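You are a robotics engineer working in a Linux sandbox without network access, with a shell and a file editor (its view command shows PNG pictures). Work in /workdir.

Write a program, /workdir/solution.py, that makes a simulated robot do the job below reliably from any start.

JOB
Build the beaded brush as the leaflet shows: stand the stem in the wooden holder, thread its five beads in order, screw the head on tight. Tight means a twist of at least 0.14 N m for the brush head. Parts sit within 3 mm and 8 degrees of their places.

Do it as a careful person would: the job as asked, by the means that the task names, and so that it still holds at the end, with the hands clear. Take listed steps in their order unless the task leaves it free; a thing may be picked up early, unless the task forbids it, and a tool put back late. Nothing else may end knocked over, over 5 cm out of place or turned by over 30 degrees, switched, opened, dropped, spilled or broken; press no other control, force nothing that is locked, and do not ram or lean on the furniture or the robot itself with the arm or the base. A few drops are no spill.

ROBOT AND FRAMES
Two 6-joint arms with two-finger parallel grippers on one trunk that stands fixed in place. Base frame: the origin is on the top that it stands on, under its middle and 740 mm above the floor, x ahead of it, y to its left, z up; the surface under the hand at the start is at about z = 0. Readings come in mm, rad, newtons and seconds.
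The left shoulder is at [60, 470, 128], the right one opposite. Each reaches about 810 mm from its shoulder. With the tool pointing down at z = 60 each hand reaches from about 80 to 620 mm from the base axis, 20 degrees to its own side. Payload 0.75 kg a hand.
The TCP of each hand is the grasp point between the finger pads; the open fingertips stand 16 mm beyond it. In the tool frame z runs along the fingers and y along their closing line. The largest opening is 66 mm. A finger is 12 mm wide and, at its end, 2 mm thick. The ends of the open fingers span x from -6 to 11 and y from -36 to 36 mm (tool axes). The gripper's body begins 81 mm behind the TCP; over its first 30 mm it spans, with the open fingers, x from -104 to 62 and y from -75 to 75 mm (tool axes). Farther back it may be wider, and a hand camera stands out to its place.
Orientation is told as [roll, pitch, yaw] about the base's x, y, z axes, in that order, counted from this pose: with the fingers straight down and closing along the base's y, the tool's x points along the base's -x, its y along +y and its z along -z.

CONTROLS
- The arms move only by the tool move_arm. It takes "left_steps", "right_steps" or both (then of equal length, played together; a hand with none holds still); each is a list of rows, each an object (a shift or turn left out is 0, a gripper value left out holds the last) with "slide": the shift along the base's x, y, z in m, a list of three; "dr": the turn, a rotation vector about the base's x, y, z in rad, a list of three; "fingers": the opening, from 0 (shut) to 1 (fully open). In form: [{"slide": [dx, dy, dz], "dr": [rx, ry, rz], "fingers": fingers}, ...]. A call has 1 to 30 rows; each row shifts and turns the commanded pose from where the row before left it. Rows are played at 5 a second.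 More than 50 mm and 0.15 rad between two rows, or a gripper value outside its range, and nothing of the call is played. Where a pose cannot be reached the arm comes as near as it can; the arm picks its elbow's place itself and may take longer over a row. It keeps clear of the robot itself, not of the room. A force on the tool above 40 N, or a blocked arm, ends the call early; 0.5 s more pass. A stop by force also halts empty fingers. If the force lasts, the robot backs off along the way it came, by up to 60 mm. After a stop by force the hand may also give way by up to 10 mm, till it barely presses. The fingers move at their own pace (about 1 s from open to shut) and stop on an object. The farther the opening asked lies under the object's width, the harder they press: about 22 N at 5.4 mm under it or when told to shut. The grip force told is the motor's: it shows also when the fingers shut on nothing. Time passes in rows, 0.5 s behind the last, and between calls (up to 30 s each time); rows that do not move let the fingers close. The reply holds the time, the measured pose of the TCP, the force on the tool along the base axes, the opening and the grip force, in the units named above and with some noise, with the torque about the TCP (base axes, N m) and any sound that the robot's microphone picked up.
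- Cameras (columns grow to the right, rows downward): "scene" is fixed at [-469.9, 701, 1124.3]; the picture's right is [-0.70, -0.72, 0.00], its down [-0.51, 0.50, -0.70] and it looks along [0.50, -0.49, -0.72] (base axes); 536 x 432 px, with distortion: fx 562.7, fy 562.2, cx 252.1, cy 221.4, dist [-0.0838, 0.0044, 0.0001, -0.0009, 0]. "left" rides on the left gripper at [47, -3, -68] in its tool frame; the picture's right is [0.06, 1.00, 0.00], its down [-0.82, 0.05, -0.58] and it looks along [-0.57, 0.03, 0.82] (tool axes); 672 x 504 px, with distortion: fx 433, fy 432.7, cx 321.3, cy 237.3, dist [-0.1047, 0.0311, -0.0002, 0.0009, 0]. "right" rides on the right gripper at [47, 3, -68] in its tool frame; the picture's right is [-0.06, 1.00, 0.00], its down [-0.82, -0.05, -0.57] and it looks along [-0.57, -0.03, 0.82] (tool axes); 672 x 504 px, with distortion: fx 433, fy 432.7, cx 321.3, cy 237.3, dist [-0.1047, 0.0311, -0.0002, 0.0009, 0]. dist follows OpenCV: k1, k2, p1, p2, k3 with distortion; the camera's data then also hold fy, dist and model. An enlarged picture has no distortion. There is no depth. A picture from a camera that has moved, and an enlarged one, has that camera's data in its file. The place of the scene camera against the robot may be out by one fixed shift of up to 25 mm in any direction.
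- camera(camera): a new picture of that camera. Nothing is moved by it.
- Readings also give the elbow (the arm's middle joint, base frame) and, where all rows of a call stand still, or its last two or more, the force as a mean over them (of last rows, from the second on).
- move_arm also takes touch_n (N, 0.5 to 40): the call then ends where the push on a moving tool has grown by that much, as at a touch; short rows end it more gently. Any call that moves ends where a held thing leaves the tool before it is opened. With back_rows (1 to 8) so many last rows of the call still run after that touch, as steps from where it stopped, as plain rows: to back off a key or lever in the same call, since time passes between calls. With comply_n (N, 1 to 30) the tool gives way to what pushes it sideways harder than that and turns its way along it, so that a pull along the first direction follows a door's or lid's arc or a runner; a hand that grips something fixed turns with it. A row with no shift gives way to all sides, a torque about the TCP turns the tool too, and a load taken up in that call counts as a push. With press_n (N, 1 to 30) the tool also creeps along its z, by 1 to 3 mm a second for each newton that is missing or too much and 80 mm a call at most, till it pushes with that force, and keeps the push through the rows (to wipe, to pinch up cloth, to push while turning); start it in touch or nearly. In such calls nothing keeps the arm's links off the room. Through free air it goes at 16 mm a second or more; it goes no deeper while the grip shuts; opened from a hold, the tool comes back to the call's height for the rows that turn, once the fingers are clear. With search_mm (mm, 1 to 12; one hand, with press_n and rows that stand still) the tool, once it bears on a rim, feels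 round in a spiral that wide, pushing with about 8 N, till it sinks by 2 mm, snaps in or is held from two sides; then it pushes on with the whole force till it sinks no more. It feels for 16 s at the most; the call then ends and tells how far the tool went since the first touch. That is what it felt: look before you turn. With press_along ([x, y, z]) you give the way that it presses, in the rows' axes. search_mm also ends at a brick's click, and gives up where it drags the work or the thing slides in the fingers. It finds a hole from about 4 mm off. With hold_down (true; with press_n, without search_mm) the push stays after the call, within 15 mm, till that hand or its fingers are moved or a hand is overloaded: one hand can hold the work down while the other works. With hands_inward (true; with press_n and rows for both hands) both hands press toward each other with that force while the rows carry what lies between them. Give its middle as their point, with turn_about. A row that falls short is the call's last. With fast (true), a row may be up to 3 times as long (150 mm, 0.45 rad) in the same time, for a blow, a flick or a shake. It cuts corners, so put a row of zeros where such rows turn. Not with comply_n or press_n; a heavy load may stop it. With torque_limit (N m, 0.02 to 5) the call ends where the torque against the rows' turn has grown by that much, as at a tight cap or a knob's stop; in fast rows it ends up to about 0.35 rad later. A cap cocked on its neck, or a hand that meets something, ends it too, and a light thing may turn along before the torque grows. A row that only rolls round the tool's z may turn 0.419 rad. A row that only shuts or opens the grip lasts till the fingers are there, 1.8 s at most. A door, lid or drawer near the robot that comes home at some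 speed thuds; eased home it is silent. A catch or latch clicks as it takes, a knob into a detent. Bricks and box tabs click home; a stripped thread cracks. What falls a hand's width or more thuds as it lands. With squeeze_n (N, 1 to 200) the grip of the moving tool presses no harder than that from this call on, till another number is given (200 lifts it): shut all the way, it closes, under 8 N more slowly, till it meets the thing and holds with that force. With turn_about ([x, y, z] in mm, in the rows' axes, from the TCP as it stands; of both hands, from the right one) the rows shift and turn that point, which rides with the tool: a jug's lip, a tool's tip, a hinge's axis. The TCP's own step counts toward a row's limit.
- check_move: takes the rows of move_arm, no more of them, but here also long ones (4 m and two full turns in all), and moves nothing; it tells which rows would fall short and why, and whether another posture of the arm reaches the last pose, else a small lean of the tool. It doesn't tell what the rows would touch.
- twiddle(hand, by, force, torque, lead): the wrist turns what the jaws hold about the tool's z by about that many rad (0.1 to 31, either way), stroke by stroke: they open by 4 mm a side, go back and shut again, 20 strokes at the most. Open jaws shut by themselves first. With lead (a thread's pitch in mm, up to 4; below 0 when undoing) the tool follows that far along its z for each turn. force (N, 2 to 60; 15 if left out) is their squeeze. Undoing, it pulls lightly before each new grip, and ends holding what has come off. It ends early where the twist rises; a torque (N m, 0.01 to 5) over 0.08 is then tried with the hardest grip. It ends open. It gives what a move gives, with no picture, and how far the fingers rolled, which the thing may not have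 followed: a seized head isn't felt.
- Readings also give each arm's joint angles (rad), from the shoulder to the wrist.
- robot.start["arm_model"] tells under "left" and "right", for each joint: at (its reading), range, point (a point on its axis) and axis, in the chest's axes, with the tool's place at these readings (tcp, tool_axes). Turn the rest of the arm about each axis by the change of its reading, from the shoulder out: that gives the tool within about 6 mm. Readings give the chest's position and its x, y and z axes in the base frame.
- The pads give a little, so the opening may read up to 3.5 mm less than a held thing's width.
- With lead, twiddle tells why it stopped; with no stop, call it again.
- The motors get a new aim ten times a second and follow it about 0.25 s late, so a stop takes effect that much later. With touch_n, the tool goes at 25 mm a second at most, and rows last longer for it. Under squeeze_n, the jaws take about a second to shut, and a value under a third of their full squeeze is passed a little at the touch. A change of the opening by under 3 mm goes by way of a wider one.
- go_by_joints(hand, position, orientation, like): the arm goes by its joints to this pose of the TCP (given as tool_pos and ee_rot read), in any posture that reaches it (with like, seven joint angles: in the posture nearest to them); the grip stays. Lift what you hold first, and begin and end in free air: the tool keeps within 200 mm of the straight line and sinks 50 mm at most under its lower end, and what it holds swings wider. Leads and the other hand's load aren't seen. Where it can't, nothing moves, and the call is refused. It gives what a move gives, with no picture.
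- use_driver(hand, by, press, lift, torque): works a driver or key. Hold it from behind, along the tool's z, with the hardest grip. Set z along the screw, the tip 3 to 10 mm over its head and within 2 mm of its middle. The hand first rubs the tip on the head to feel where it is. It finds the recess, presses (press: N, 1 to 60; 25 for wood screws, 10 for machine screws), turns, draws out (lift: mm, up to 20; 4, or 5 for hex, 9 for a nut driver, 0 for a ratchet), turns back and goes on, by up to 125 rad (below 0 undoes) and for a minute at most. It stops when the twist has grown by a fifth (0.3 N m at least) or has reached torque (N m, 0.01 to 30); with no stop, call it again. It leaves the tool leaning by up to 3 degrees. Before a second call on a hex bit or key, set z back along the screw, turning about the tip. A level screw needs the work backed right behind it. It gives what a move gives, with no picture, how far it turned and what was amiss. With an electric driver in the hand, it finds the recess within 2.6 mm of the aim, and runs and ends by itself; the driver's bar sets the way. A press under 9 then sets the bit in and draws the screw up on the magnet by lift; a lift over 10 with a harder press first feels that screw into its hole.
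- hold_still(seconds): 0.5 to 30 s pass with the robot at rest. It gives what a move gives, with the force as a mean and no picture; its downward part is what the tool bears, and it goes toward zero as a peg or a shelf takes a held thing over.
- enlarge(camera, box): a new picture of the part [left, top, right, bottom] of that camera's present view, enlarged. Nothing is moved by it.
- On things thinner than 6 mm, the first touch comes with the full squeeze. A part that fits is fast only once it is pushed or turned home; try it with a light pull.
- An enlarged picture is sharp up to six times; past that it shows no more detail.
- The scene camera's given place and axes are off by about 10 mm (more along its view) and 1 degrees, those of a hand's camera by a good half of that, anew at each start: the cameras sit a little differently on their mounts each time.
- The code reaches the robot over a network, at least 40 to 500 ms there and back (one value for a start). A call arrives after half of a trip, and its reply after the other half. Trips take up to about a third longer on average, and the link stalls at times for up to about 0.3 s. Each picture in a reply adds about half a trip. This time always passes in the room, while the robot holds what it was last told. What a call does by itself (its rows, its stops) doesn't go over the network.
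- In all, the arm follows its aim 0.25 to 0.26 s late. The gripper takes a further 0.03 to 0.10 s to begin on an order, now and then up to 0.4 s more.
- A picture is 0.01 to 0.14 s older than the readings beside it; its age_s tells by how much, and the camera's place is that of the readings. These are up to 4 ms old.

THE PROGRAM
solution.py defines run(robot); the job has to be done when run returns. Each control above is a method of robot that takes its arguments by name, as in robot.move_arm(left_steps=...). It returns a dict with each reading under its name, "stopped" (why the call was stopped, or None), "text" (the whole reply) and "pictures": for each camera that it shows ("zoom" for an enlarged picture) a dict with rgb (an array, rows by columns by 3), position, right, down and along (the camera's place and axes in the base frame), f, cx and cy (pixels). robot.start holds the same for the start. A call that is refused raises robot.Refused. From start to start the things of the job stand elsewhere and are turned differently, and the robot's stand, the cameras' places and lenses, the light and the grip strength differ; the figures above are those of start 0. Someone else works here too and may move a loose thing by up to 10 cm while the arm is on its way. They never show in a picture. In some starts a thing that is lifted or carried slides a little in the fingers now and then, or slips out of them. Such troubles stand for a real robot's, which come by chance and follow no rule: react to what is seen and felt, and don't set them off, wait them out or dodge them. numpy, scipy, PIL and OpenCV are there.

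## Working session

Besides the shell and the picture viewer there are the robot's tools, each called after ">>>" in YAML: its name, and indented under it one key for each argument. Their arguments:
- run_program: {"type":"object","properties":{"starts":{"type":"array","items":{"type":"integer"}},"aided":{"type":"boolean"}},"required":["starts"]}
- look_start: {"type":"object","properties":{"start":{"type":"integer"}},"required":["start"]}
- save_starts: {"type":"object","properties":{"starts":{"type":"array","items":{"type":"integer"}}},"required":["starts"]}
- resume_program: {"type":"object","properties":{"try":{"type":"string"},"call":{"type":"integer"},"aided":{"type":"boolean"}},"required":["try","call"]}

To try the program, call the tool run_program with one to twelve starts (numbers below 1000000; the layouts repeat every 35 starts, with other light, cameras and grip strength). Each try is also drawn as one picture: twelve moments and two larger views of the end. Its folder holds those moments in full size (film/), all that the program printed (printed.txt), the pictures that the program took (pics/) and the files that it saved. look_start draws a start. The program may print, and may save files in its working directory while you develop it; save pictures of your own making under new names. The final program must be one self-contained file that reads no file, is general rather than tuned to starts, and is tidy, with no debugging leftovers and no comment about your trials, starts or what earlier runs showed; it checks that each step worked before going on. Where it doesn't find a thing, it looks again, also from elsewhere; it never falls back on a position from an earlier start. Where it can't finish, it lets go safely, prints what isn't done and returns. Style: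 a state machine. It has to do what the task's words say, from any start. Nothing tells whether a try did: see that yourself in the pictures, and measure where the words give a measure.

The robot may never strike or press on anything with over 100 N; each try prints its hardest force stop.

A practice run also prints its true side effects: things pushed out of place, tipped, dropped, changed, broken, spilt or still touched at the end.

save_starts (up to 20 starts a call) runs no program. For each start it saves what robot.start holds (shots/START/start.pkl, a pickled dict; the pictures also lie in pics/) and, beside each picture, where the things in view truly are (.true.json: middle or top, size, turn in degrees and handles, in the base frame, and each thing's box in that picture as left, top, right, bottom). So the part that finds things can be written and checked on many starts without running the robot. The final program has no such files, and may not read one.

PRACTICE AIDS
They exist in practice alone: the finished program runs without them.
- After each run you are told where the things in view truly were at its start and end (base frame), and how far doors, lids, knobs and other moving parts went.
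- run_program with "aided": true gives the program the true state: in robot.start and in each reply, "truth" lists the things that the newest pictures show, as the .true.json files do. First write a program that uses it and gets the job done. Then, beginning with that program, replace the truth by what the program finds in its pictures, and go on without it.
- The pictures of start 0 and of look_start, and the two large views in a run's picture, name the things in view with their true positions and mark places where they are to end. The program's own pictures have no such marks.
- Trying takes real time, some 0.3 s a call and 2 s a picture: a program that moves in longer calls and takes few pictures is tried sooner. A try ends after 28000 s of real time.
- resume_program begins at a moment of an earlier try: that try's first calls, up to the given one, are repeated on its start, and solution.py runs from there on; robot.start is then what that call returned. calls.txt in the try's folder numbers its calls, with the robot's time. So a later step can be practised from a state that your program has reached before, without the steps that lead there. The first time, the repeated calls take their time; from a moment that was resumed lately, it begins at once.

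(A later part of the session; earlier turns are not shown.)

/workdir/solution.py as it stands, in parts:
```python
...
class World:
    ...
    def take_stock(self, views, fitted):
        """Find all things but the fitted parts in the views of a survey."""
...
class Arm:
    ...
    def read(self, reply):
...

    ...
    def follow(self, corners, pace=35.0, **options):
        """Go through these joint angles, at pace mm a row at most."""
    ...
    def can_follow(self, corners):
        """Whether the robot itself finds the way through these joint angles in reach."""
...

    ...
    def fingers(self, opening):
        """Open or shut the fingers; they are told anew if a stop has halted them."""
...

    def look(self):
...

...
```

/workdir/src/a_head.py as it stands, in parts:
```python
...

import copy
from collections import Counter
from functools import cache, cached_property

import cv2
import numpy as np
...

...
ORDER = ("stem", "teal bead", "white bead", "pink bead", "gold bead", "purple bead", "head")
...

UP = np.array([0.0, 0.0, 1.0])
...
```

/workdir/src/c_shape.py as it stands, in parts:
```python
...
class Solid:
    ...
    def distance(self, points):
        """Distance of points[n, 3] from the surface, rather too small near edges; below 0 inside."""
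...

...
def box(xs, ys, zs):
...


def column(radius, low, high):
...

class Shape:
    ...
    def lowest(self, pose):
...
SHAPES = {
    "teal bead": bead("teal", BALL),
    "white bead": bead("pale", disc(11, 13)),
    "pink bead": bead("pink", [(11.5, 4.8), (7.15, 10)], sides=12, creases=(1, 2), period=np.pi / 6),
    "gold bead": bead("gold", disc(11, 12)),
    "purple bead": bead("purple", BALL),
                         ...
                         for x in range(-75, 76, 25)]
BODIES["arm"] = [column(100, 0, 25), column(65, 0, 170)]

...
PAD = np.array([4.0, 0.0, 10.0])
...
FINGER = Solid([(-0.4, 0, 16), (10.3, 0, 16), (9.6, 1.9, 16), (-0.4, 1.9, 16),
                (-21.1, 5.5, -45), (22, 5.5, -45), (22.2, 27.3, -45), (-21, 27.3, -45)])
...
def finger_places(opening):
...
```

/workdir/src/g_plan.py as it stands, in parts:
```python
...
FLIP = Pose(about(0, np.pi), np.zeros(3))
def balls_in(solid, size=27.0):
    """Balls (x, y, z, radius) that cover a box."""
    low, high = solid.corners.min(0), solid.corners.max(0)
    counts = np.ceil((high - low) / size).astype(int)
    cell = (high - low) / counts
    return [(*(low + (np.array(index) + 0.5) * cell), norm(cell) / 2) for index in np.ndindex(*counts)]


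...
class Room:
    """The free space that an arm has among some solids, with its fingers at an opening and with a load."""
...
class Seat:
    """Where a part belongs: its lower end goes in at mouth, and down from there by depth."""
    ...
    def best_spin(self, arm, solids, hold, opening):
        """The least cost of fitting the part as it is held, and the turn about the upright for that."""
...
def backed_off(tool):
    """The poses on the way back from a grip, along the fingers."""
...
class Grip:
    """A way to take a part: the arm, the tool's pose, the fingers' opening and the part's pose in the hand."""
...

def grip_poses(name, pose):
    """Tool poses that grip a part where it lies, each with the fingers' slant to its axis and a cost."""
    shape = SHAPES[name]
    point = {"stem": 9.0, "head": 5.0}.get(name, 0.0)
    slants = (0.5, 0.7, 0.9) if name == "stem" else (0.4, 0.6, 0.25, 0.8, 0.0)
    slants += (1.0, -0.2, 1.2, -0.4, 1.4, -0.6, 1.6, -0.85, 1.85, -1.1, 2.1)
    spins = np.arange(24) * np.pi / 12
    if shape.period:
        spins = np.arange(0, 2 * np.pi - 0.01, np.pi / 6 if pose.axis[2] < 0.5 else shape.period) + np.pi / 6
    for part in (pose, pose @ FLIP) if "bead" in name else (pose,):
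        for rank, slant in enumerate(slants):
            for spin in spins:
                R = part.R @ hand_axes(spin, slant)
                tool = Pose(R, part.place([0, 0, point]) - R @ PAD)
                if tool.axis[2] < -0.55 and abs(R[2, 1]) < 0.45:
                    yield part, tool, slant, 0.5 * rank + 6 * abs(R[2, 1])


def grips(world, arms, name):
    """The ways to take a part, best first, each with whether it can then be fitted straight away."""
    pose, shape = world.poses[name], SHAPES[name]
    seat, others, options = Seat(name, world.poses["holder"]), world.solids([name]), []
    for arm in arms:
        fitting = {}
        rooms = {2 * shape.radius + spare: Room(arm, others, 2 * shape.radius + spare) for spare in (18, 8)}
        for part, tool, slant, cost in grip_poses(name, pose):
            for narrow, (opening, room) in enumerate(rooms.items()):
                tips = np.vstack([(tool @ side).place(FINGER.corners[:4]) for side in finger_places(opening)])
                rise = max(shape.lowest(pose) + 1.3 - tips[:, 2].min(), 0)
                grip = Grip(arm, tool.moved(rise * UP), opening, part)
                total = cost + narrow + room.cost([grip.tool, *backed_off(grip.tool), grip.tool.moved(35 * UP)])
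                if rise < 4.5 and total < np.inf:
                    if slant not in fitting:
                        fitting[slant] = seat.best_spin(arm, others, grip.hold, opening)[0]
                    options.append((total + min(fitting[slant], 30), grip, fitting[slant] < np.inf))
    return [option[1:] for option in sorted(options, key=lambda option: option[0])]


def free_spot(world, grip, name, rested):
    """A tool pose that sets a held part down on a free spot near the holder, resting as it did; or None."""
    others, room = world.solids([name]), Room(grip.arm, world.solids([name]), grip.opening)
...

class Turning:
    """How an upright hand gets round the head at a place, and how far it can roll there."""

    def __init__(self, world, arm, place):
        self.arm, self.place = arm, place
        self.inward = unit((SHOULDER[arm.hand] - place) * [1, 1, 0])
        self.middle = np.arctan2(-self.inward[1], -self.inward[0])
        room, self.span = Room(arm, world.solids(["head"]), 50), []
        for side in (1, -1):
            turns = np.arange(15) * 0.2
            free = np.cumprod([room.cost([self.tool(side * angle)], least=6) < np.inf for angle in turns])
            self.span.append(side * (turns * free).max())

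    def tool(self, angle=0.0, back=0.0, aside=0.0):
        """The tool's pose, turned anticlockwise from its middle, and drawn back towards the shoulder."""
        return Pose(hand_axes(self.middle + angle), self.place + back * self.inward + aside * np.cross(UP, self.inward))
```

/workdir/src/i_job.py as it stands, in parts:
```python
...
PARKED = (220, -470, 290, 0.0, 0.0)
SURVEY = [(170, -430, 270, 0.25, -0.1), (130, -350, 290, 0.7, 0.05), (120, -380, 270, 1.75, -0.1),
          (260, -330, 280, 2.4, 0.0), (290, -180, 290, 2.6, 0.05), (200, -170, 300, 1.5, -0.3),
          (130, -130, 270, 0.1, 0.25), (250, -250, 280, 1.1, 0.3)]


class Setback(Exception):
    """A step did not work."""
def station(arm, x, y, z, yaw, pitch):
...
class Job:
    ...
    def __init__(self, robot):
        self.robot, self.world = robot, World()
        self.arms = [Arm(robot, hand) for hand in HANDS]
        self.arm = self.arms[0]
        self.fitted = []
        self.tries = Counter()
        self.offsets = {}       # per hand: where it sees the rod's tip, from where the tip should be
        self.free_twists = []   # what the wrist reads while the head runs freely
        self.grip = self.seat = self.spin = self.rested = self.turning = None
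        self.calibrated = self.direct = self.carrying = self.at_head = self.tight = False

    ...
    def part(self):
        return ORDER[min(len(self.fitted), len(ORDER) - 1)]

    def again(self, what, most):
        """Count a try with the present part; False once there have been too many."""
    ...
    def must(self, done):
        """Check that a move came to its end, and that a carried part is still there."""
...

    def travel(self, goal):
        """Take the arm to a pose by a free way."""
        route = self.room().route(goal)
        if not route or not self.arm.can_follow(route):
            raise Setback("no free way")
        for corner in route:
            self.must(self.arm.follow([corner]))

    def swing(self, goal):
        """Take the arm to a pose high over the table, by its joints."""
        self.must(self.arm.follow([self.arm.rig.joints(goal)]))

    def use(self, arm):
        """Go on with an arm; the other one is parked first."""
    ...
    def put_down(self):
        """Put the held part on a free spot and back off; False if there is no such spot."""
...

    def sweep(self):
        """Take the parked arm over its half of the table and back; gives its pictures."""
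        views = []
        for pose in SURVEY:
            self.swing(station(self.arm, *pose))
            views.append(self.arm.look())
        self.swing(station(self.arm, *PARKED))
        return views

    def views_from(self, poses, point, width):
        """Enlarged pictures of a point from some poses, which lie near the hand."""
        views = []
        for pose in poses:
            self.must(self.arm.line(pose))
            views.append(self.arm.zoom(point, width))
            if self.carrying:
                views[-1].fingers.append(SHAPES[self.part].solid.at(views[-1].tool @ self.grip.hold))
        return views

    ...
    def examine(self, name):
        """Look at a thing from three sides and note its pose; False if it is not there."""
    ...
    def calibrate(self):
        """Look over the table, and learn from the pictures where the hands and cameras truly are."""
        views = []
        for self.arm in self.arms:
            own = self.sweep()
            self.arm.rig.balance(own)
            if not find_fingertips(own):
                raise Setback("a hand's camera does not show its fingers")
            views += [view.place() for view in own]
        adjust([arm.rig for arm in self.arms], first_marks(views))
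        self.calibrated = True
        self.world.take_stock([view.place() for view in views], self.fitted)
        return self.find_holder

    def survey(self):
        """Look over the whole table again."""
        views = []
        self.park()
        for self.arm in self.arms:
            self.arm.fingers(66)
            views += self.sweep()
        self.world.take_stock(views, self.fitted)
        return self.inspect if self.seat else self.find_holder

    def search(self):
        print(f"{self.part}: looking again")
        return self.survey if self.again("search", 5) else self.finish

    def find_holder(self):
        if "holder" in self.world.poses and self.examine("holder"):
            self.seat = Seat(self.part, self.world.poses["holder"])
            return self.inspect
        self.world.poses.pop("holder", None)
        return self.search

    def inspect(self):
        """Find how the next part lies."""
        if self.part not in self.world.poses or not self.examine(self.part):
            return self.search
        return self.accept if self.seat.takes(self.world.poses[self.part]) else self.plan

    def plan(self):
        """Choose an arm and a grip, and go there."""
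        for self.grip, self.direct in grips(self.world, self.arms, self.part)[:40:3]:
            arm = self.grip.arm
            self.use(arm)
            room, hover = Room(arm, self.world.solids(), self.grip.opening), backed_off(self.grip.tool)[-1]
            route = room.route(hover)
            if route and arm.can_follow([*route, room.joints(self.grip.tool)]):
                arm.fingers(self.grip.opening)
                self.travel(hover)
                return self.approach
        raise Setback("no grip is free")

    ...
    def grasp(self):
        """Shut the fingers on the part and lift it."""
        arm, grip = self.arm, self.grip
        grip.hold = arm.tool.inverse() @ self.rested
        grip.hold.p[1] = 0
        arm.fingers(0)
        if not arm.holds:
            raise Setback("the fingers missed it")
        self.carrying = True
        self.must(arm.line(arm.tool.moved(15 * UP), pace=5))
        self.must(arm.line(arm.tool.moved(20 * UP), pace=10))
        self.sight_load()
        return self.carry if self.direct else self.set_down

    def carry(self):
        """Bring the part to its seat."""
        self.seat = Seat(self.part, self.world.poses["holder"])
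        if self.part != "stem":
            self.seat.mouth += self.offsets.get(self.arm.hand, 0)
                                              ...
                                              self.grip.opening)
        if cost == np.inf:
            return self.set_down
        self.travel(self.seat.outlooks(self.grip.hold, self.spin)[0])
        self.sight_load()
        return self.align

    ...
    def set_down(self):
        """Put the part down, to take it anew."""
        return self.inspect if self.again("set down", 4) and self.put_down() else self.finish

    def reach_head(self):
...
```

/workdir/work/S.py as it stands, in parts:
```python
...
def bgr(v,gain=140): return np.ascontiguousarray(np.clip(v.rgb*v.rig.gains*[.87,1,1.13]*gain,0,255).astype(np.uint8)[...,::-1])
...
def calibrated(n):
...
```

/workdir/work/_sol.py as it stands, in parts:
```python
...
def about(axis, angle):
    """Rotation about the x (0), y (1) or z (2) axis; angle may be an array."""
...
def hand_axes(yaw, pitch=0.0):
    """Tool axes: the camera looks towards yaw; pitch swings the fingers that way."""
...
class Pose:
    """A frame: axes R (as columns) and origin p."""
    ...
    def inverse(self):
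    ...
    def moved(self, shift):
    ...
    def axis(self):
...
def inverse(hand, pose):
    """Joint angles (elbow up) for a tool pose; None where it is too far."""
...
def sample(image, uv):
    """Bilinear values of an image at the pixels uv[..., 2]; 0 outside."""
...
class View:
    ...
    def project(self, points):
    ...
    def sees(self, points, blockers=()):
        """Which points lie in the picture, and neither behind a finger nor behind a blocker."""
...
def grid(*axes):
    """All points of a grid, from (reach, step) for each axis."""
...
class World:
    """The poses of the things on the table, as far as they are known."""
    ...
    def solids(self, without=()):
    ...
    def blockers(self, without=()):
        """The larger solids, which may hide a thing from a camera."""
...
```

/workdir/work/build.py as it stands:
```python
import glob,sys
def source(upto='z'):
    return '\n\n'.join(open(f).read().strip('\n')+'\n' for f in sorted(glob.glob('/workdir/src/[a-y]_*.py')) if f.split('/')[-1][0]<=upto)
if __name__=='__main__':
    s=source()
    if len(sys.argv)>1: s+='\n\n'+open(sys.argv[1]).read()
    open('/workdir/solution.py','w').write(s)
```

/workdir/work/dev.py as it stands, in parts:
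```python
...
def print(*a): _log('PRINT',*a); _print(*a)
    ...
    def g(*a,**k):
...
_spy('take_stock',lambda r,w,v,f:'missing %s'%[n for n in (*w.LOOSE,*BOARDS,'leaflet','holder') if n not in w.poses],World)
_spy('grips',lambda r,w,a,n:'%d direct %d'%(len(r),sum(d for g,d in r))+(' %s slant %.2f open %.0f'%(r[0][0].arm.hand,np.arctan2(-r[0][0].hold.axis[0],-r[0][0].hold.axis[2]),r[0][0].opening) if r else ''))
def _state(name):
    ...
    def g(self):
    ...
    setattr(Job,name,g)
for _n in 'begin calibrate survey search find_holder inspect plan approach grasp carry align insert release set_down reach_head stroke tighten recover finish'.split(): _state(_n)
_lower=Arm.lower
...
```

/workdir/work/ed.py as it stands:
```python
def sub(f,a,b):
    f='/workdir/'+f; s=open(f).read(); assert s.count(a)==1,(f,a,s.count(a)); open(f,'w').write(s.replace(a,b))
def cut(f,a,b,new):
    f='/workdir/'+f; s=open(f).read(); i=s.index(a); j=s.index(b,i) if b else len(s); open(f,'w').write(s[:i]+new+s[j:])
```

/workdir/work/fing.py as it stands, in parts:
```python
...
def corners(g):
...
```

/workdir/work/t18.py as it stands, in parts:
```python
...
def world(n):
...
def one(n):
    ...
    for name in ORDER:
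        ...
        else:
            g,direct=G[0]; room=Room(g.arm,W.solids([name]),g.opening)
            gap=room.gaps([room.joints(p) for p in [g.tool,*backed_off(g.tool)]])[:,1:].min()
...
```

```bash
cd /workdir/work && export OMP_NUM_THREADS=1 OPENBLAS_NUM_THREADS=1 && python3 - <<'EOF'
from ed import *
cut('src/g_plan.py','def grip_poses(','class Turning:','''def grip_poses(name, pose):
    """Tool poses that grip a part where it lies, each with the part's pose, the kind of grip and a cost."""
    shape = SHAPES[name]
    heights = {"stem": (9.0, -4.0), "head": (5.0, -8.0, -19.0)}.get(name, (0.0,))
    slants = (0.5, 0.7, 0.9, 1.1, 1.3, 1.55, 1.8, 2.1)
    if name != "stem":
        slants = (0.4, 0.6, 0.25, 0.8, 0.0, 1.0, -0.2, 1.2, -0.4, 1.4, -0.6, 1.6, -0.85, 1.85, -1.1, 2.1)
    spins = np.arange(24) * np.pi / 12
    if shape.period:
        spins = np.arange(0, 2 * np.pi - 0.01, np.pi / 6 if pose.axis[2] < 0.5 else shape.period) + np.pi / 6
    parts = (pose, pose @ FLIP) if "bead" in name else (pose,)
    for part, height, slant, spin in product(parts, heights, slants, spins):
        R = part.R @ hand_axes(spin, slant)
        if R[2, 2] < -0.55 and abs(R[2, 1]) < 0.45:
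            cost = 0.5 * slants.index(slant) + 2 * heights.index(height) + 6 * abs(R[2, 1])
            yield Pose(R, part.place([0, 0, height]) - R @ PAD), part, (height, slant), cost


def grips(world, arms, name):
    """The ways to take a part, best first. Those after which it has to be taken anew come last."""
    pose, shape = world.poses[name], SHAPES[name]
    seat, others, options = Seat(name, world.poses["holder"]), world.solids([name]), []
    for arm in arms:
        fitting = {}
        rooms = {2 * shape.radius + spare: Room(arm, others, 2 * shape.radius + spare) for spare in (18, 8)}
        for tool, part, kind, cost in grip_poses(name, pose):
            for narrow, (opening, room) in enumerate(rooms.items()):
                tips = np.vstack([(tool @ side).place(FINGER.corners[:4]) for side in finger_places(opening)])
                rise = max(shape.lowest(pose) + 1.3 - tips[:, 2].min(), 0)
                grip = Grip(arm, tool.moved(rise * UP), opening, part)
                total = cost + narrow + room.cost([grip.tool, *backed_off(grip.tool), grip.tool.moved(35 * UP)])
                if rise < 4.5 and total < np.inf:
                    if kind not in fitting:
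                        fitting[kind] = seat.best_spin(arm, others, grip.hold, opening)[0]
                    options.append((total + min(fitting[kind], 30), grip))
    return [grip for _, grip in sorted(options, key=lambda option: option[0])]


def free_spot(world, grip, name, rested):
    """A tool pose that sets a held part down on a free spot near the holder, upright or as it rested; or None."""
    others, room = world.solids([name]), Room(grip.arm, world.solids([name]), grip.opening)
    spots = [250, 0, 5] + grid((180, 20), (320, 20), (0, 1))
    clear = np.min([solid.distance(spots) for solid in others], 0)
    merit = clear.clip(max=75 + 50 * (name == "stem")) - 0.1 * norm(spots - world.poses["holder"].p, axis=1)
    for R in (np.eye(3), rested.R) if "bead" in name else (rested.R,):
        for spot in spots[np.argsort(-merit)[:60]]:
            place = np.r_[spot[:2], -SHAPES[name].lowest(Pose(R, np.zeros(3)))]
            tools = [Pose(about(2, yaw) @ R, place) @ grip.hold.inverse() for yaw in np.arange(12) * np.pi / 6]
            costs = [room.cost([tool.moved(UP), tool.moved(35 * UP), *backed_off(tool)], least=0.5) for tool in tools]
            if min(costs) < 6:
                return tools[np.argmin(costs)]
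    return None


''')
sub('src/g_plan.py','''    """Balls (x, y, z, radius) that cover a box."""''','''    """Balls (x, y, z, radius) that cover a box, all but its very corners."""''')
sub('src/g_plan.py','cell), norm(cell) / 2) for','cell), 0.44 * norm(cell)) for')
sub('src/a_head.py','from functools import cache, cached_property\n','from functools import cache, cached_property\nfrom itertools import product\n')
sub('src/c_shape.py','BODIES["arm"] =','BODIES["brush"] = [column(14, 0, 128)]\nBODIES["arm"] =')
sub('src/i_job.py','self.grip = self.seat = self.spin = self.rested = self.turning = None','self.in_the_way = None  # a part that is being moved away from the holder\n        self.grip = self.seat = self.spin = self.rested = self.turning = None')
sub('src/i_job.py','self.calibrated = self.direct = self.carrying','self.calibrated = self.carrying')
sub('src/i_job.py','        return ORDER[min(','        return self.in_the_way or ORDER[min(')
sub('src/i_job.py','''            return self.inspect
        self.world.poses.pop("holder", None)
        return self.search
''','''            return self.make_room
        self.world.poses.pop("holder", None)
        return self.search

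    def make_room(self):
        """Before the stem goes in, turn to a part that could not be taken from beside it."""
        poses, later = self.world.poses, World()
        for name in ORDER[1:]:
            if name in poses and norm((poses[name].p - poses["holder"].p)[:2]) < 65 and self.examine(name):
                later.poses = {**poses, "brush": poses["holder"]}
                if not grips(later, self.arms, name) and self.again("make room", 4):
                    self.in_the_way = name
                    return self.plan
        return self.inspect
''')
sub('src/i_job.py','for self.grip, self.direct in grips(','for self.grip in grips(')
sub('src/i_job.py','return self.carry if self.direct else self.set_down','return self.carry')
sub('src/i_job.py','if cost == np.inf:\n            return self.set_down','if cost == np.inf or self.in_the_way:\n            return self.set_down')
sub('src/i_job.py','''        return self.inspect if self.again("set down", 4) and self.put_down() else self.finish
''','''        if not (self.again("set down", 4) and self.put_down()):
            return self.finish
        if self.in_the_way:
            self.in_the_way, self.seat = None, Seat("stem", self.seat.holder)
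            return self.make_room
        return self.inspect
''')
sub('work/t18.py','g,direct=G[0];','g=G[0]; direct=Seat(name,W.poses["holder"]).best_spin(g.arm,W.solids([name]),g.hold,g.opening)[0]<99;')
sub('work/dev.py',"""'%d direct %d'%(len(r),sum(d for g,d in r))+(' %s slant %.2f open %.0f'%(r[0][0].arm.hand,np.arctan2(-r[0][0].hold.axis[0],-r[0][0].hold.axis[2]),r[0][0].opening) if r else ''))""","""'%d'%len(r)+(' %s slant %.2f open %.0f'%(r[0].arm.hand,np.arctan2(-r[0].hold.axis[0],-r[0].hold.axis[2]),r[0].opening) if r else ''))""")
sub('work/dev.py',"find_holder inspect","find_holder make_room inspect")
EOF
rm cache/w*.pkl; time python3 t18.py 0 33 4 8 14 20 6 22 27 30
```

```text
 0 e6(gold)  [118] r0.5/7 [68] l0.6/15 [289] l0.4/30 [120] r0.4/30 [40] l0.4/2 [143] r0.4/30 [286] r0.4/30 roll [5.6, 5.6] t12
33 e2(blac)  [201] r0.5/7 [362] l0.6/30 [141] r0.4/27 [387] l0.4/30 [390] l0.4/30 [179] r0.4/18 [136] l1.9/6 roll [5.6, 0.0] t7
 4 e2(head)  [204] r0.5/7 [274] l0.6/1 [144] r0.4/29 [191] r0.4/21 [99] l0.4/21 [138] r0.4/30 [120] r0.4/30 roll [5.6, 0.0] t13
 8 e6(stem)  [198] r0.5/7 [69] r0.6/25 [124] r0.4/28 [375] l0.4/30 [94] l0.4/21 [168] r0.4/30 [80] r0.4/29 roll [5.6, 0.0] t14
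14 e3(blac)  [195] r0.5/7 [355] l0.6/23 [130] r0.4/17 [222] l0.4/27 [97] r0.4/27 [151] r0.4/1 [53] l0.4/23 roll [5.6, 0.0] t17
20 e2(gold)  [177] r0.5/7 [92] l0.6/25 [106] r0.4/22 [73] r0.4/15 [78] r0.4/15 [200] r0.4/1 [173] r0.4/30 roll [5.6, 0.0] t12
 6 e4(head)  [160] r0.5/7 [118] l0.6/23 [85] l0.4/1 [255] l0.6/28 [89] l0.4/12 [372] r0.6/22 [271] r0.4/30 roll [5.6, 0.0] t11
22 e3(whit)  [142] r0.5/7 [93] l0.4/19 [423] l0.4/24 [84] l0.4/19 [209] l0.6/20 [93] l0.4/4 [123] l0.4/30 roll [5.6, 0.0] t14
27 e2(blac)  [184] r0.5/7 [153] l0.6/23 [114] l0.4/30 [227] l0.4/27 [74] r0.4/15 [173] r0.4/20 [86] l0.8/5 roll [5.6, 0.0] t12
30 e2(gold)  [209] r0.5/7 [111] l0.4/17 [190] r0.4/28 [239] l0.4/30 [81] r0.4/18 [166] l0.4/10 [110] l1.6/17 roll [5.6, 0.0] t10
real	1m33.328s
user	3m0.301s
sys	0m1.660s
```

```bash
cd /workdir/work && export OMP_NUM_THREADS=1 OPENBLAS_NUM_THREADS=1 && cat > t32.py <<'EOF'
from t18 import *
n=int(sys.argv[1]); rigs,views,T,off,P=calibrated(n); _,W,_,_=world(n)
xs,ys=np.arange(-200,720,5),np.arange(-620,620,5)
pl=np.stack(np.meshgrid(xs,ys,[10.],indexing='ij'),-1)[:,:,0]
B=W.blockers()+[s for s in W.solids()[-4:]]
cnt=sum(v.sees(pl,B).astype(int) for v in views)
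im=cv2.applyColorMap(np.uint8(np.clip(cnt*40,0,255)),cv2.COLORMAP_JET); im[cnt==0]=0
tot=np.zeros(pl.shape); 
for v in views: tot+=v.sees(pl,B)[...,None]*sample(bgr(v),v.project(pl))
im2=np.uint8(tot/np.maximum(cnt,1)[...,None])
f=lambda a:cv2.resize(a[::-1,::-1],None,fx=3,fy=3,interpolation=cv2.INTER_NEAREST)
cv2.imwrite('s0.png',np.vstack([f(im),f(im2)]))
allp=np.array([t['centre'] for m in range(35) for k,t in calibrated(m)[2].items() if 'bead' in k or 'brush' in k]) if len(sys.argv)>2 else None
if allp is not None: print(allp.min(0),allp.max(0))
EOF
python3 t32.py 3 x
```

```text
[ -23. -406.    6.] [479. 481.  68.]
```

View /workdir/work/s0.png

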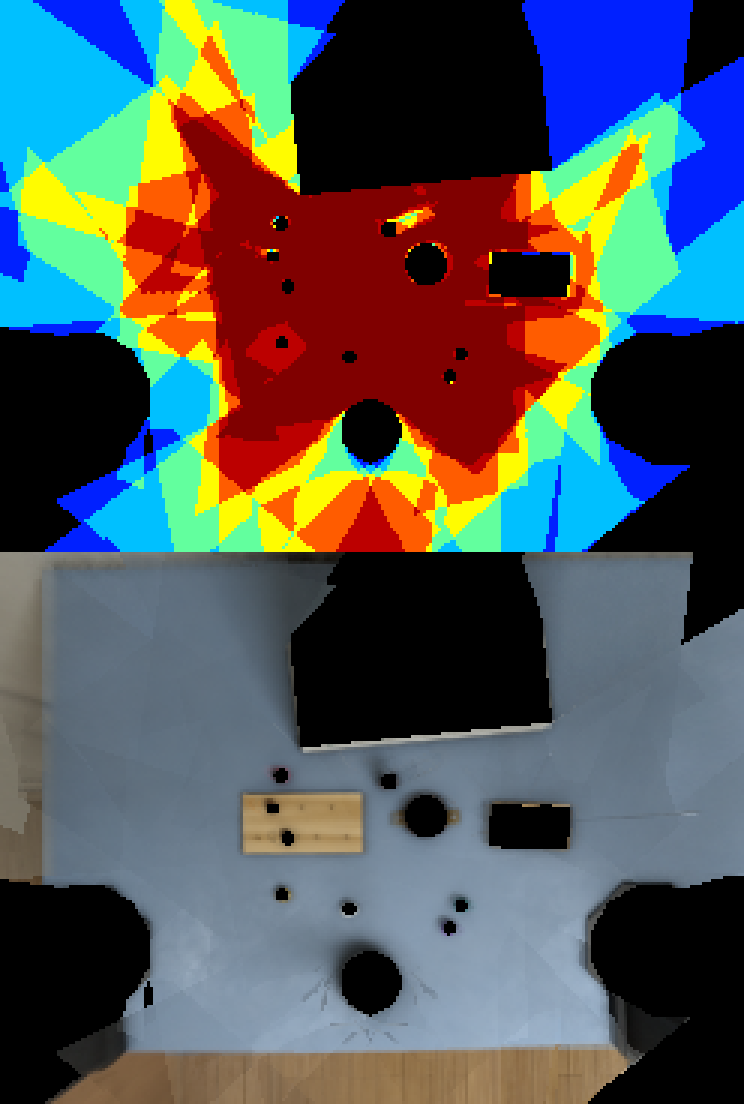

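```bash
cd /workdir/work && python3 - <<'EOF'
from ed import *
cut('src/i_job.py','    def travel(self, goal):','    def swing(','''    def reach(self, goal):
        """Take the arm to a pose by a free way; False if there is none."""
        route = self.room().route(goal)
        if not route or not self.arm.can_follow(route):
            return False
        for corner in route:
            self.must(self.arm.follow([corner]))
        return True

    def travel(self, goal):
        if not self.reach(goal):
            raise Setback("no free way")

''')
cut('src/i_job.py','    def sweep(self):','    def views_from(','')
sub('src/i_job.py','''            own = self.sweep()
''','''            own = []
            for place in SURVEY:
                self.swing(station(self.arm, *place))
                own.append(self.arm.look())
            self.swing(station(self.arm, *PARKED))
''')
cut('src/i_job.py','    def survey(self):','    def find_holder(','''    def search(self):
        """Look over the whole table again, each time from other places."""
        if not self.again("search", 5):
            return self.finish
        print(f"{self.part}: looking again")
        views, stray = [], STRAY * min(self.tries[self.part, "search"] / 3, 1)
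        for arm in sorted(self.arms, key=lambda arm: arm is not self.arm):
            self.use(arm)
            arm.fingers(66)
            for place in SURVEY + self.chance.uniform(-1, 1, np.shape(SURVEY)) * stray:
                if self.reach(station(arm, *place)):
                    views.append(arm.look())
        self.world.take_stock(views, self.fitted)
        return self.inspect if self.seat else self.find_holder

''')
sub('src/i_job.py','''(250, -250, 280, 1.1, 0.3)]
''','''(250, -250, 280, 1.1, 0.3)]
STRAY = np.array([90, 90, 60, 0.7, 0.2])
''')
sub('src/i_job.py','        self.tries = Counter()\n','        self.tries, self.chance = Counter(), np.random.default_rng(0)\n')
sub('work/dev.py',"calibrate survey search","calibrate search")
EOF
cd .. && python3 work/build.py work/dev.py && python3 -c "import ast;ast.parse(open('solution.py').read())"
```

```text
(no output)
```

>>> run_program:
  starts: [0,1,23,27,28,30,33,11]
  aided: true

```text
start 0: the simulator could not run this start; take another

start 1: the simulator could not run this start; take another

start 23: the simulator could not run this start; take another

start 27: the simulator could not run this start; take another

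start 28: the simulator could not run this start; take another

start 30: the simulator could not run this start; take another

start 33: the simulator could not run this start; take another

start 11: the simulator could not run this start; take another
```

```bash
cd /workdir && ls -lt runs | head -12; df -h /workdir /tmp | cat; free -m; python3 -c "
import solution; print('loads', hasattr(solution,'run'))"; du -sh runs
```

```text
total 288
drwxr-xr-x 4 agent agent 4096 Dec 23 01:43 022_start33
drwxr-xr-x 4 agent agent 4096 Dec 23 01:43 022_start0
drwxr-xr-x 4 agent agent 4096 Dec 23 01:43 022_start11
drwxr-xr-x 4 agent agent 4096 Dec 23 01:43 022_start28
drwxr-xr-x 4 agent agent 4096 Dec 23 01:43 022_start1
drwxr-xr-x 4 agent agent 4096 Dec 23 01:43 022_start23
drwxr-xr-x 4 agent agent 4096 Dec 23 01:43 022_start30
drwxr-xr-x 4 agent agent 4096 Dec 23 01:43 022_start27
drwxr-xr-x 4 agent agent 4096 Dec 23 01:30 021_start23
drwxr-xr-x 4 agent agent 4096 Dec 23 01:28 021_start2
drwxr-xr-x 4 agent agent 4096 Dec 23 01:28 021_start17
Filesystem      Size  Used Avail Use% Mounted on
/dev/vda        252G  3.2G   78G   4% /
/dev/vda        252G  3.2G   78G   4% /
               total        used        free      shared  buff/cache   available
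Mem:            3984         318        3723          13         133        3666
Swap:              0           0           0
loads True
1.7G	runs
```

>>> run_program:
  starts: [0,1,23,33]
  aided: true

```text
start 0: the program ran to its end; ended at 835 s after 590 calls; force stops 0; side effects: none; picture: runs/023_start0/film.png
truly, at the start (base frame, mm): brush stem middle [240.0, -150.0, 68.0], turned -80.0 degrees; teal bead middle [246.0, -65.0, 9.0], turned 41.0 degrees; white bead middle [50.0, 209.0, 7.0], turned 92.0 degrees; pink bead middle [78.0, -111.0, 10.0], turned -174.0 degrees; gold bead middle [143.0, -29.0, 11.0], turned -158.0 degrees; purple bead middle [106.0, -172.0, 9.0], turned 105.0 degrees; brush head middle [174.0, -338.0, 35.0], turned 41.0 degrees; parts board middle [246.0, -180.0, 12.0], turned -80.0 degrees; leaflet middle [449.0, -47.0, 133.0], turned -83.0 degrees; orange bead middle [195.0, 210.0, 19.0], turned -90.0 degrees; black bead middle [145.0, 185.0, 17.0], turned -90.0 degrees; parts board middle [170.0, 160.0, 9.0], turned -90.0 degrees
truly, at the end (base frame, mm): brush stem middle [180.0, -50.0, 72.0], turned -34.0 degrees; teal bead middle [180.0, -50.0, 55.0], turned 47.0 degrees; white bead middle [180.0, -50.0, 70.0], turned 53.0 degrees; pink bead middle [180.0, -50.0, 87.0], turned 100.0 degrees; gold bead middle [180.0, -50.0, 103.0], turned 159.0 degrees; purple bead middle [180.0, -50.0, 118.0], turned 68.0 degrees; brush head middle [180.0, -50.0, 161.0], turned 104.0 degrees; orange bead middle [195.0, 210.0, 19.0], turned -90.0 degrees; black bead middle [145.0, 185.0, 17.0], turned -90.0 degrees; parts board middle [246.0, -180.0, 12.0], turned -80.0 degrees; parts board middle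 [170.0, 160.0, 9.0], turned -90.0 degrees
The brush is built.

start 1: the program ran to its end; ended at 671 s after 574 calls; force stops 0; side effects: none; picture: runs/023_start1/film.png
truly, at the start (base frame, mm): brush stem middle [160.0, -186.0, 68.0], turned -115.0 degrees; teal bead middle [112.0, 137.0, 9.0], turned -55.0 degrees; white bead middle [305.0, -39.0, 7.0], turned 90.0 degrees; pink bead middle [108.0, 214.0, 10.0], turned -54.0 degrees; gold bead middle [378.0, 0.0, 6.0], turned -108.0 degrees; purple bead middle [352.0, 82.0, 9.0], turned -20.0 degrees; brush head middle [138.0, -28.0, 35.0], turned 43.0 degrees; leaflet middle [519.0, -71.0, 133.0], turned -90.0 degrees; parts board middle [220.0, 210.0, 9.0], turned -90.0 degrees; parts board middle [147.0, -213.0, 12.0], turned -115.0 degrees; black bead middle [195.0, 235.0, 17.0], turned -90.0 degrees; orange bead middle [245.0, 260.0, 19.0], turned -90.0 degrees
truly, at the end (base frame, mm): brush stem middle [230.0, 0.0, 72.0], turned -92.0 degrees; teal bead middle [229.0, 0.0, 55.0], turned -9.0 degrees; white bead middle [229.0, 0.0, 70.0], turned 80.0 degrees; pink bead middle [230.0, 0.0, 87.0], turned 11.0 degrees; gold bead middle [229.0, 0.0, 103.0], turned -49.0 degrees; purple bead middle [229.0, 0.0, 118.0], turned 18.0 degrees; brush head middle [230.0, 0.0, 161.0], turned 1.0 degrees; orange bead middle [245.0, 260.0, 19.0], turned -90.0 degrees; black bead middle [195.0, 235.0, 17.0], turned -90.0 degrees; parts board middle [220.0, 210.0, 9.0], turned -90.0 degrees; parts board middle [148.0, -213.0, 12.0], turned -116.0 degrees
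The brush is built.

start 23: the program ran to its end; ended at 1094 s after 768 calls; force stops 0; side effects: none; picture: runs/023_start23/film.png
truly, at the start (base frame, mm): brush stem middle [236.0, -270.0, 68.0], turned -69.0 degrees; teal bead middle [142.0, 2.0, 9.0], turned -103.0 degrees; white bead middle [341.0, -99.0, 7.0], turned -95.0 degrees; pink bead middle [294.0, -4.0, 10.0], turned -84.0 degrees; gold bead middle [165.0, 221.0, 6.0], turned 67.0 degrees; purple bead middle [334.0, -159.0, 9.0], turned -91.0 degrees; brush head middle [134.0, -294.0, 15.0], turned -76.0 degrees; parts board middle [270.0, 110.0, 9.0], turned -90.0 degrees; black bead middle [245.0, 135.0, 17.0], turned -90.0 degrees; orange bead middle [295.0, 160.0, 19.0], turned -90.0 degrees; leaflet middle [518.0, -42.0, 133.0], turned -83.0 degrees; parts board middle [247.0, -298.0, 12.0], turned -69.0 degrees
truly, at the end (base frame, mm): brush stem middle [280.0, -100.0, 72.0], turned 148.0 degrees; teal bead middle [280.0, -100.0, 55.0], turned 22.0 degrees; white bead middle [280.0, -100.0, 70.0], turned 144.0 degrees; pink bead middle [280.0, -100.0, 87.0], turned -109.0 degrees; gold bead middle [280.0, -100.0, 103.0], turned 157.0 degrees; purple bead middle [280.0, -100.0, 118.0], turned -171.0 degrees; brush head middle [280.0, -100.0, 161.0], turned 91.0 degrees; parts board middle [245.0, -299.0, 12.0], turned -68.0 degrees; orange bead middle [295.0, 160.0, 19.0], turned -90.0 degrees; black bead middle [245.0, 135.0, 17.0], turned -90.0 degrees
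head: the rod's tip can't be made out
head: the rod's tip can't be made out
head: the rod's tip can't be made out
head: the rod's tip can't be made out
head: the rod's tip can't be made out
head: the rod's tip can't be made out
head: it did not go in
The brush is built.

start 33: the program ran to its end; ended at 1023 s after 936 calls; force stops 0; side effects: none; picture: runs/023_start33/film.png
truly, at the start (base frame, mm): brush stem middle [228.0, -294.0, 68.0], turned -91.0 degrees; teal bead middle [20.0, 224.0, 9.0], turned 30.0 degrees; white bead middle [259.0, -215.0, 7.0], turned 122.0 degrees; gold bead middle [194.0, 290.0, 6.0], turned -72.0 degrees; purple bead middle [271.0, 56.0, 9.0], turned 29.0 degrees; brush head middle [65.0, -28.0, 15.0], turned 138.0 degrees; leaflet middle [474.0, -88.0, 133.0], turned -98.0 degrees; parts board middle [170.0, 110.0, 9.0], turned -90.0 degrees; orange bead middle [195.0, 160.0, 19.0], turned -90.0 degrees; black bead middle [145.0, 135.0, 17.0], turned -90.0 degrees; parts board middle [227.0, -324.0, 12.0], turned -91.0 degrees
truly, at the end (base frame, mm): brush stem middle [180.0, -100.0, 72.0], turned -90.0 degrees; teal bead middle [179.0, -100.0, 55.0], turned -57.0 degrees; white bead middle [180.0, -100.0, 70.0], turned -91.0 degrees; pink bead middle [179.0, -100.0, 87.0], turned -60.0 degrees; gold bead middle [180.0, -100.0, 103.0], turned -165.0 degrees; purple bead middle [180.0, -100.0, 118.0], turned -6.0 degrees; brush head middle [90.0, -161.0, 15.0], turned 80.0 degrees; parts board middle [225.0, -325.0, 12.0], turned -90.0 degrees; orange bead middle [195.0, 160.0, 19.0], turned -90.0 degrees; black bead middle [145.0, 135.0, 17.0], turned -90.0 degrees
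head: no grip is free
head: no grip is free
head: no grip is free
head: looking again
head: no grip is free
head: looking again
head: the rod's tip can't be made out
head: the rod's tip can't be made out
head: the rod's tip can't be made out
head: the rod's tip can't be made out
head: the rod's tip can't be made out
head: the rod's tip can't be made out
head: the rod's tip can't be made out
Not done: the head is not fitted, the head is not tight.
```

```bash
cd /workdir; ls -la runs/022_start0 runs/022_start0/* | head -20; for d in runs/022_*; do ls $d/pics | wc -l; done; awk '/INSPECT \[head/{f=1} f' runs/023_start23/log.txt | cut -c1-220
```

```text
-rw-r--r-- 1 agent agent     0 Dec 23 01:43 runs/022_start0/printed.txt
-rw-r--r-- 1 agent agent 94739 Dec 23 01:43 runs/022_start0/solution.py

runs/022_start0:
total 112
drwxr-xr-x  4 agent agent  4096 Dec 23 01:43 .
drwxr-xr-x 78 agent agent  4096 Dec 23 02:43 ..
drwxr-xr-x  2 agent agent  4096 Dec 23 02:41 .link
drwxr-xr-x  2 agent agent  4096 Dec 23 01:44 pics
-rw-r--r--  1 agent agent     0 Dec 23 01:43 printed.txt
-rw-r--r--  1 agent agent 94739 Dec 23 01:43 solution.py

runs/022_start0/pics:
total 8156
drwxr-xr-x 2 agent agent   4096 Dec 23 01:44 .
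drwxr-xr-x 4 agent agent   4096 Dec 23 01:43 ..
-rw-r--r-- 1 agent agent    273 Jan  1  1970 000_left.json
-rw-r--r-- 1 agent agent 434135 Jan  1  1970 000_left.png
-rw-r--r-- 1 agent agent    275 Jan  1  1970 000_right.json
-rw-r--r-- 1 agent agent 368794 Jan  1  1970 000_right.png
38
44
38
44
44
38
44
38
INSPECT [head right] call 450 t 32
    recognise #52 head [ 130.9 -293.9   12.6] tilt 89 yaw -165 edges 0.49
    truth [134.0, -294.0, 15.0] tilt 90 yaw -76.0 open 66.0 twist -0.02
PLAN [head right] call 460 t 33
    grips #53 134 right slant 0.80 open 45
APPROACH [head right] call 465 t 34
    sharpen #54 head d[ 2.2 -0.3 -2. ] tilt 91 edges 0.48
    truth [134.0, -294.0, 15.0] tilt 90 yaw -76.0 open 44.8 twist -0.03
GRASP [head right] call 477 t 34
    find_load #55 d[ 0.6  0.  -1.1] turn [ 0.4 -0.4 -0.5] share 0.34
CARRY [head right] call 481 t 34
    find_load #56 d[ 0.  -0.1 -0.1] turn [-0.3  0.1 -0. ] share 0.45
ALIGN [head right] call 484 t 35
    find_tip #57 NONE
PRINT head: the rod's tip can't be made out
RECOVER [head right] call 488 t 35
CARRY [head right] call 489 t 35
    find_load #58 d[ 0. -0. -0.] turn [-0.1  0.1 -0. ] share 0.46
ALIGN [head right] call 492 t 35
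    find_tip #59 NONE
PRINT head: the rod's tip can't be made out
RECOVER [head right] call 496 t 35
CARRY [head right] call 497 t 35
    find_load #60 d[ 0.  0. -0.] turn [-0.3  0.1 -0.1] share 0.48
ALIGN [head right] call 500 t 35
    find_tip #61 NONE
PRINT head: the rod's tip can't be made out
RECOVER [head right] call 504 t 35
CARRY [head right] call 505 t 35
    find_load #62 d[ 3.9 -0.1  1.6] turn [-0.  -0.6 -0.2] share 0.46
ALIGN [head right] call 508 t 35
    find_tip #63 NONE
PRINT head: the rod's tip can't be made out
RECOVER [head right] call 512 t 36
SET_DOWN [head right] call 513 t 36
    lower False 40:2.7/-1 37:0.8/2 32:2.7/4 27:0.2/4 22:0.8/4 17:0.4/4 12:0.7/5 7:0.4/4 5:0.5/5 3:0.1/4 2:0.4/6 2:0.3/8 2:0.2/12
    truth [349.0, -176.0, 149.0] tilt 1 yaw 175.0 open 45.2 twist -0.01
INSPECT [head right] call 531 t 36
    recognise #64 head [ 169.5 -138.2   12.4] tilt 89 yaw 105 edges 0.48
    truth [173.0, -138.0, 15.0] tilt 90 yaw -165.0 open 66.0 twist -0.02
PLAN [head right] call 541 t 37
    grips #65 206 right slant 0.80 open 45
APPROACH [head right] call 545 t 39
    sharpen #66 head d[ 0.2 -1.8 -0.1] tilt 90 edges 0.47
    truth [173.0, -138.0, 15.0] tilt 90 yaw -165.0 open 44.8 twist 0.01
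GRASP [head right] call 555 t 39
    find_load #67 d[-0.3 -0.  -0.6] turn [-0.1  0.4  0.3] share 0.43
CARRY [head right] call 559 t 39
    find_load #68 d[ 0.1 -0.1  0. ] turn [-0.2  0.1 -0. ] share 0.46
ALIGN [head right] call 563 t 39
    find_tip #69 NONE
PRINT head: the rod's tip can't be made out
RECOVER [head right] call 567 t 39
SET_DOWN [head right] call 568 t 39
    lower True 36:2.0/-1 32:1.2/1 27:0.9/4 22:0.3/4 17:0.8/5 13:0.6/3 8:1.7/2 4:0.7/2 3:0.8/2 1:0.7/3 0:1.4/7
    truth [303.0, -171.0, 185.0] tilt 0 yaw 145.0 open 45.2 twist 0.00
INSPECT [head right] call 584 t 39
    recognise #70 head [ 169.3 -137.8   12.4] tilt 89 yaw 106 edges 0.48
    truth [173.0, -138.0, 15.0] tilt 90 yaw -165.0 open 66.0 twist 0.01
PLAN [head right] call 594 t 41
    grips #71 208 right slant 0.80 open 45
APPROACH [head right] call 598 t 42
    sharpen #72 head d[ 0.5 -1.5  0.2] tilt 90 edges 0.46
    truth [173.0, -138.0, 15.0] tilt 90 yaw -165.0 open 44.8 twist 0.02
GRASP [head right] call 608 t 42
    find_load #73 d[-0.3 -0.  -0.1] turn [ 0.3  0.5 -0.2] share 0.42
CARRY [head right] call 612 t 42
    find_load #74 d[ 0.1 -0.  -0.1] turn [-0.1  0.  -0.2] share 0.49
ALIGN [head right] call 616 t 43
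    find_tip #75 NONE
PRINT head: the rod's tip can't be made out
RECOVER [head right] call 620 t 43
SET_DOWN [head right] call 621 t 43
    lower True 36:2.4/0 30:0.7/1 27:2.4/4 22:0.2/4 16:0.2/4 12:0.6/4 7:0.8/3 5:0.3/4 2:0.4/3 1:0.5/4 0:0.8/6
    truth [304.0, -172.0, 185.0] tilt 1 yaw 145.0 open 45.2 twist 0.06
INSPECT [head right] call 637 t 43
    recognise #76 head [ 169.2 -138.    12.5] tilt 89 yaw 106 edges 0.48
    truth [173.0, -138.0, 15.0] tilt 90 yaw -164.0 open 66.0 twist 0.01
PLAN [head right] call 647 t 44
    grips #77 207 right slant 0.80 open 45
APPROACH [head right] call 651 t 46
    sharpen #78 head d[ 0.5 -1.7  0.2] tilt 90 edges 0.47
    truth [173.0, -138.0, 15.0] tilt 90 yaw -164.0 open 44.8 twist -0.06
GRASP [head right] call 661 t 46
    find_load #79 d[-6.7  0.1  6.3] turn [ 0.2 -0.3 -0.2] share 0.38
CARRY [head right] call 665 t 46
    find_load #80 d[ 0.3 -0.1 -0.3] turn [-0.2  0.9 -0.2] share 0.44
ALIGN [head right] call 669 t 46
    find_tip #81 d[ 0.5  6.  -5.7]
INSERT [head right] call 673 t 47
    find_load #82 d[ 0.  0. -0.] turn [-0.2  0.1 -0.1] share 0.46
    lower False 15:1.8/5 9:0.6/5 7:0.5/6 5:0.3/4 3:1.2/4 2:1.5/6 2:1.2/9 2:0.6/10 1:0.5/14
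PRINT head: it did not go in
    truth [278.0, -96.0, 183.0] tilt 0 yaw 148.0 open 28.0 twist 0.00
CARRY [head right] call 685 t 47
    find_load #83 d[-0. -0.  0.] turn [0.1 0.  0.1] share 0.43
ALIGN [head right] call 688 t 47
    find_tip #84 d[-0.6 -5.4  3.4]
INSERT [head right] call 692 t 47
    find_load #85 d[ 0.  0. -0.] turn [-0.1  0.2 -0.1] share 0.47
    lower True 15:2.4/5 9:0.8/4 7:0.6/4 6:0.9/5 3:0.5/3 1:0.3/5 -1:1.2/5 -2:1.1/6 -5:0.6/4 -6:0.7/8
    truth [279.0, -100.0, 186.0] tilt 0 yaw 148.0 open 28.0 twist 0.05
RELEASE [head right] call 704 t 47
    sharpen #86 head d[ 0.2  0.6 -0.2] tilt 0 edges 0.55
    truth [280.0, -100.0, 163.0] tilt 0 yaw 147.0 open 45.2 twist 0.02
REACH_HEAD [head right] call 709 t 47
    sharpen #87 head d[ 0.2 -1.   1. ] tilt 1 edges 0.51
    truth [280.0, -100.0, 163.0] tilt 0 yaw 147.0 open 66.0 twist 0.01
STROKE [head right] call 718 t 48
    truth [280.0, -100.0, 163.0] tilt 0 yaw 147.0 open 28.4 twist -0.06
STROKE [head right] call 727 t 48
    truth [280.0, -100.0, 163.0] tilt 0 yaw 147.0 open 28.4 twist -0.08
STROKE [head right] call 736 t 48
    truth [280.0, -100.0, 163.0] tilt 0 yaw 147.0 open 28.4 twist -0.10
STROKE [head right] call 747 t 48
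    STOP stopped in row 12 (right hand): the torque grew by the amount asked; the commanded pose is now the measured on
    truth [280.0, -100.0, 163.0] tilt 0 yaw 147.0 open 28.4 twist 0.01
TIGHTEN [head right] call 755 t 48
    truth [280.0, -100.0, 163.0] tilt 0 yaw 147.0 open 28.4 twist -0.30
FINISH [head right] call 763 t 48
PRINT The brush is built.
```

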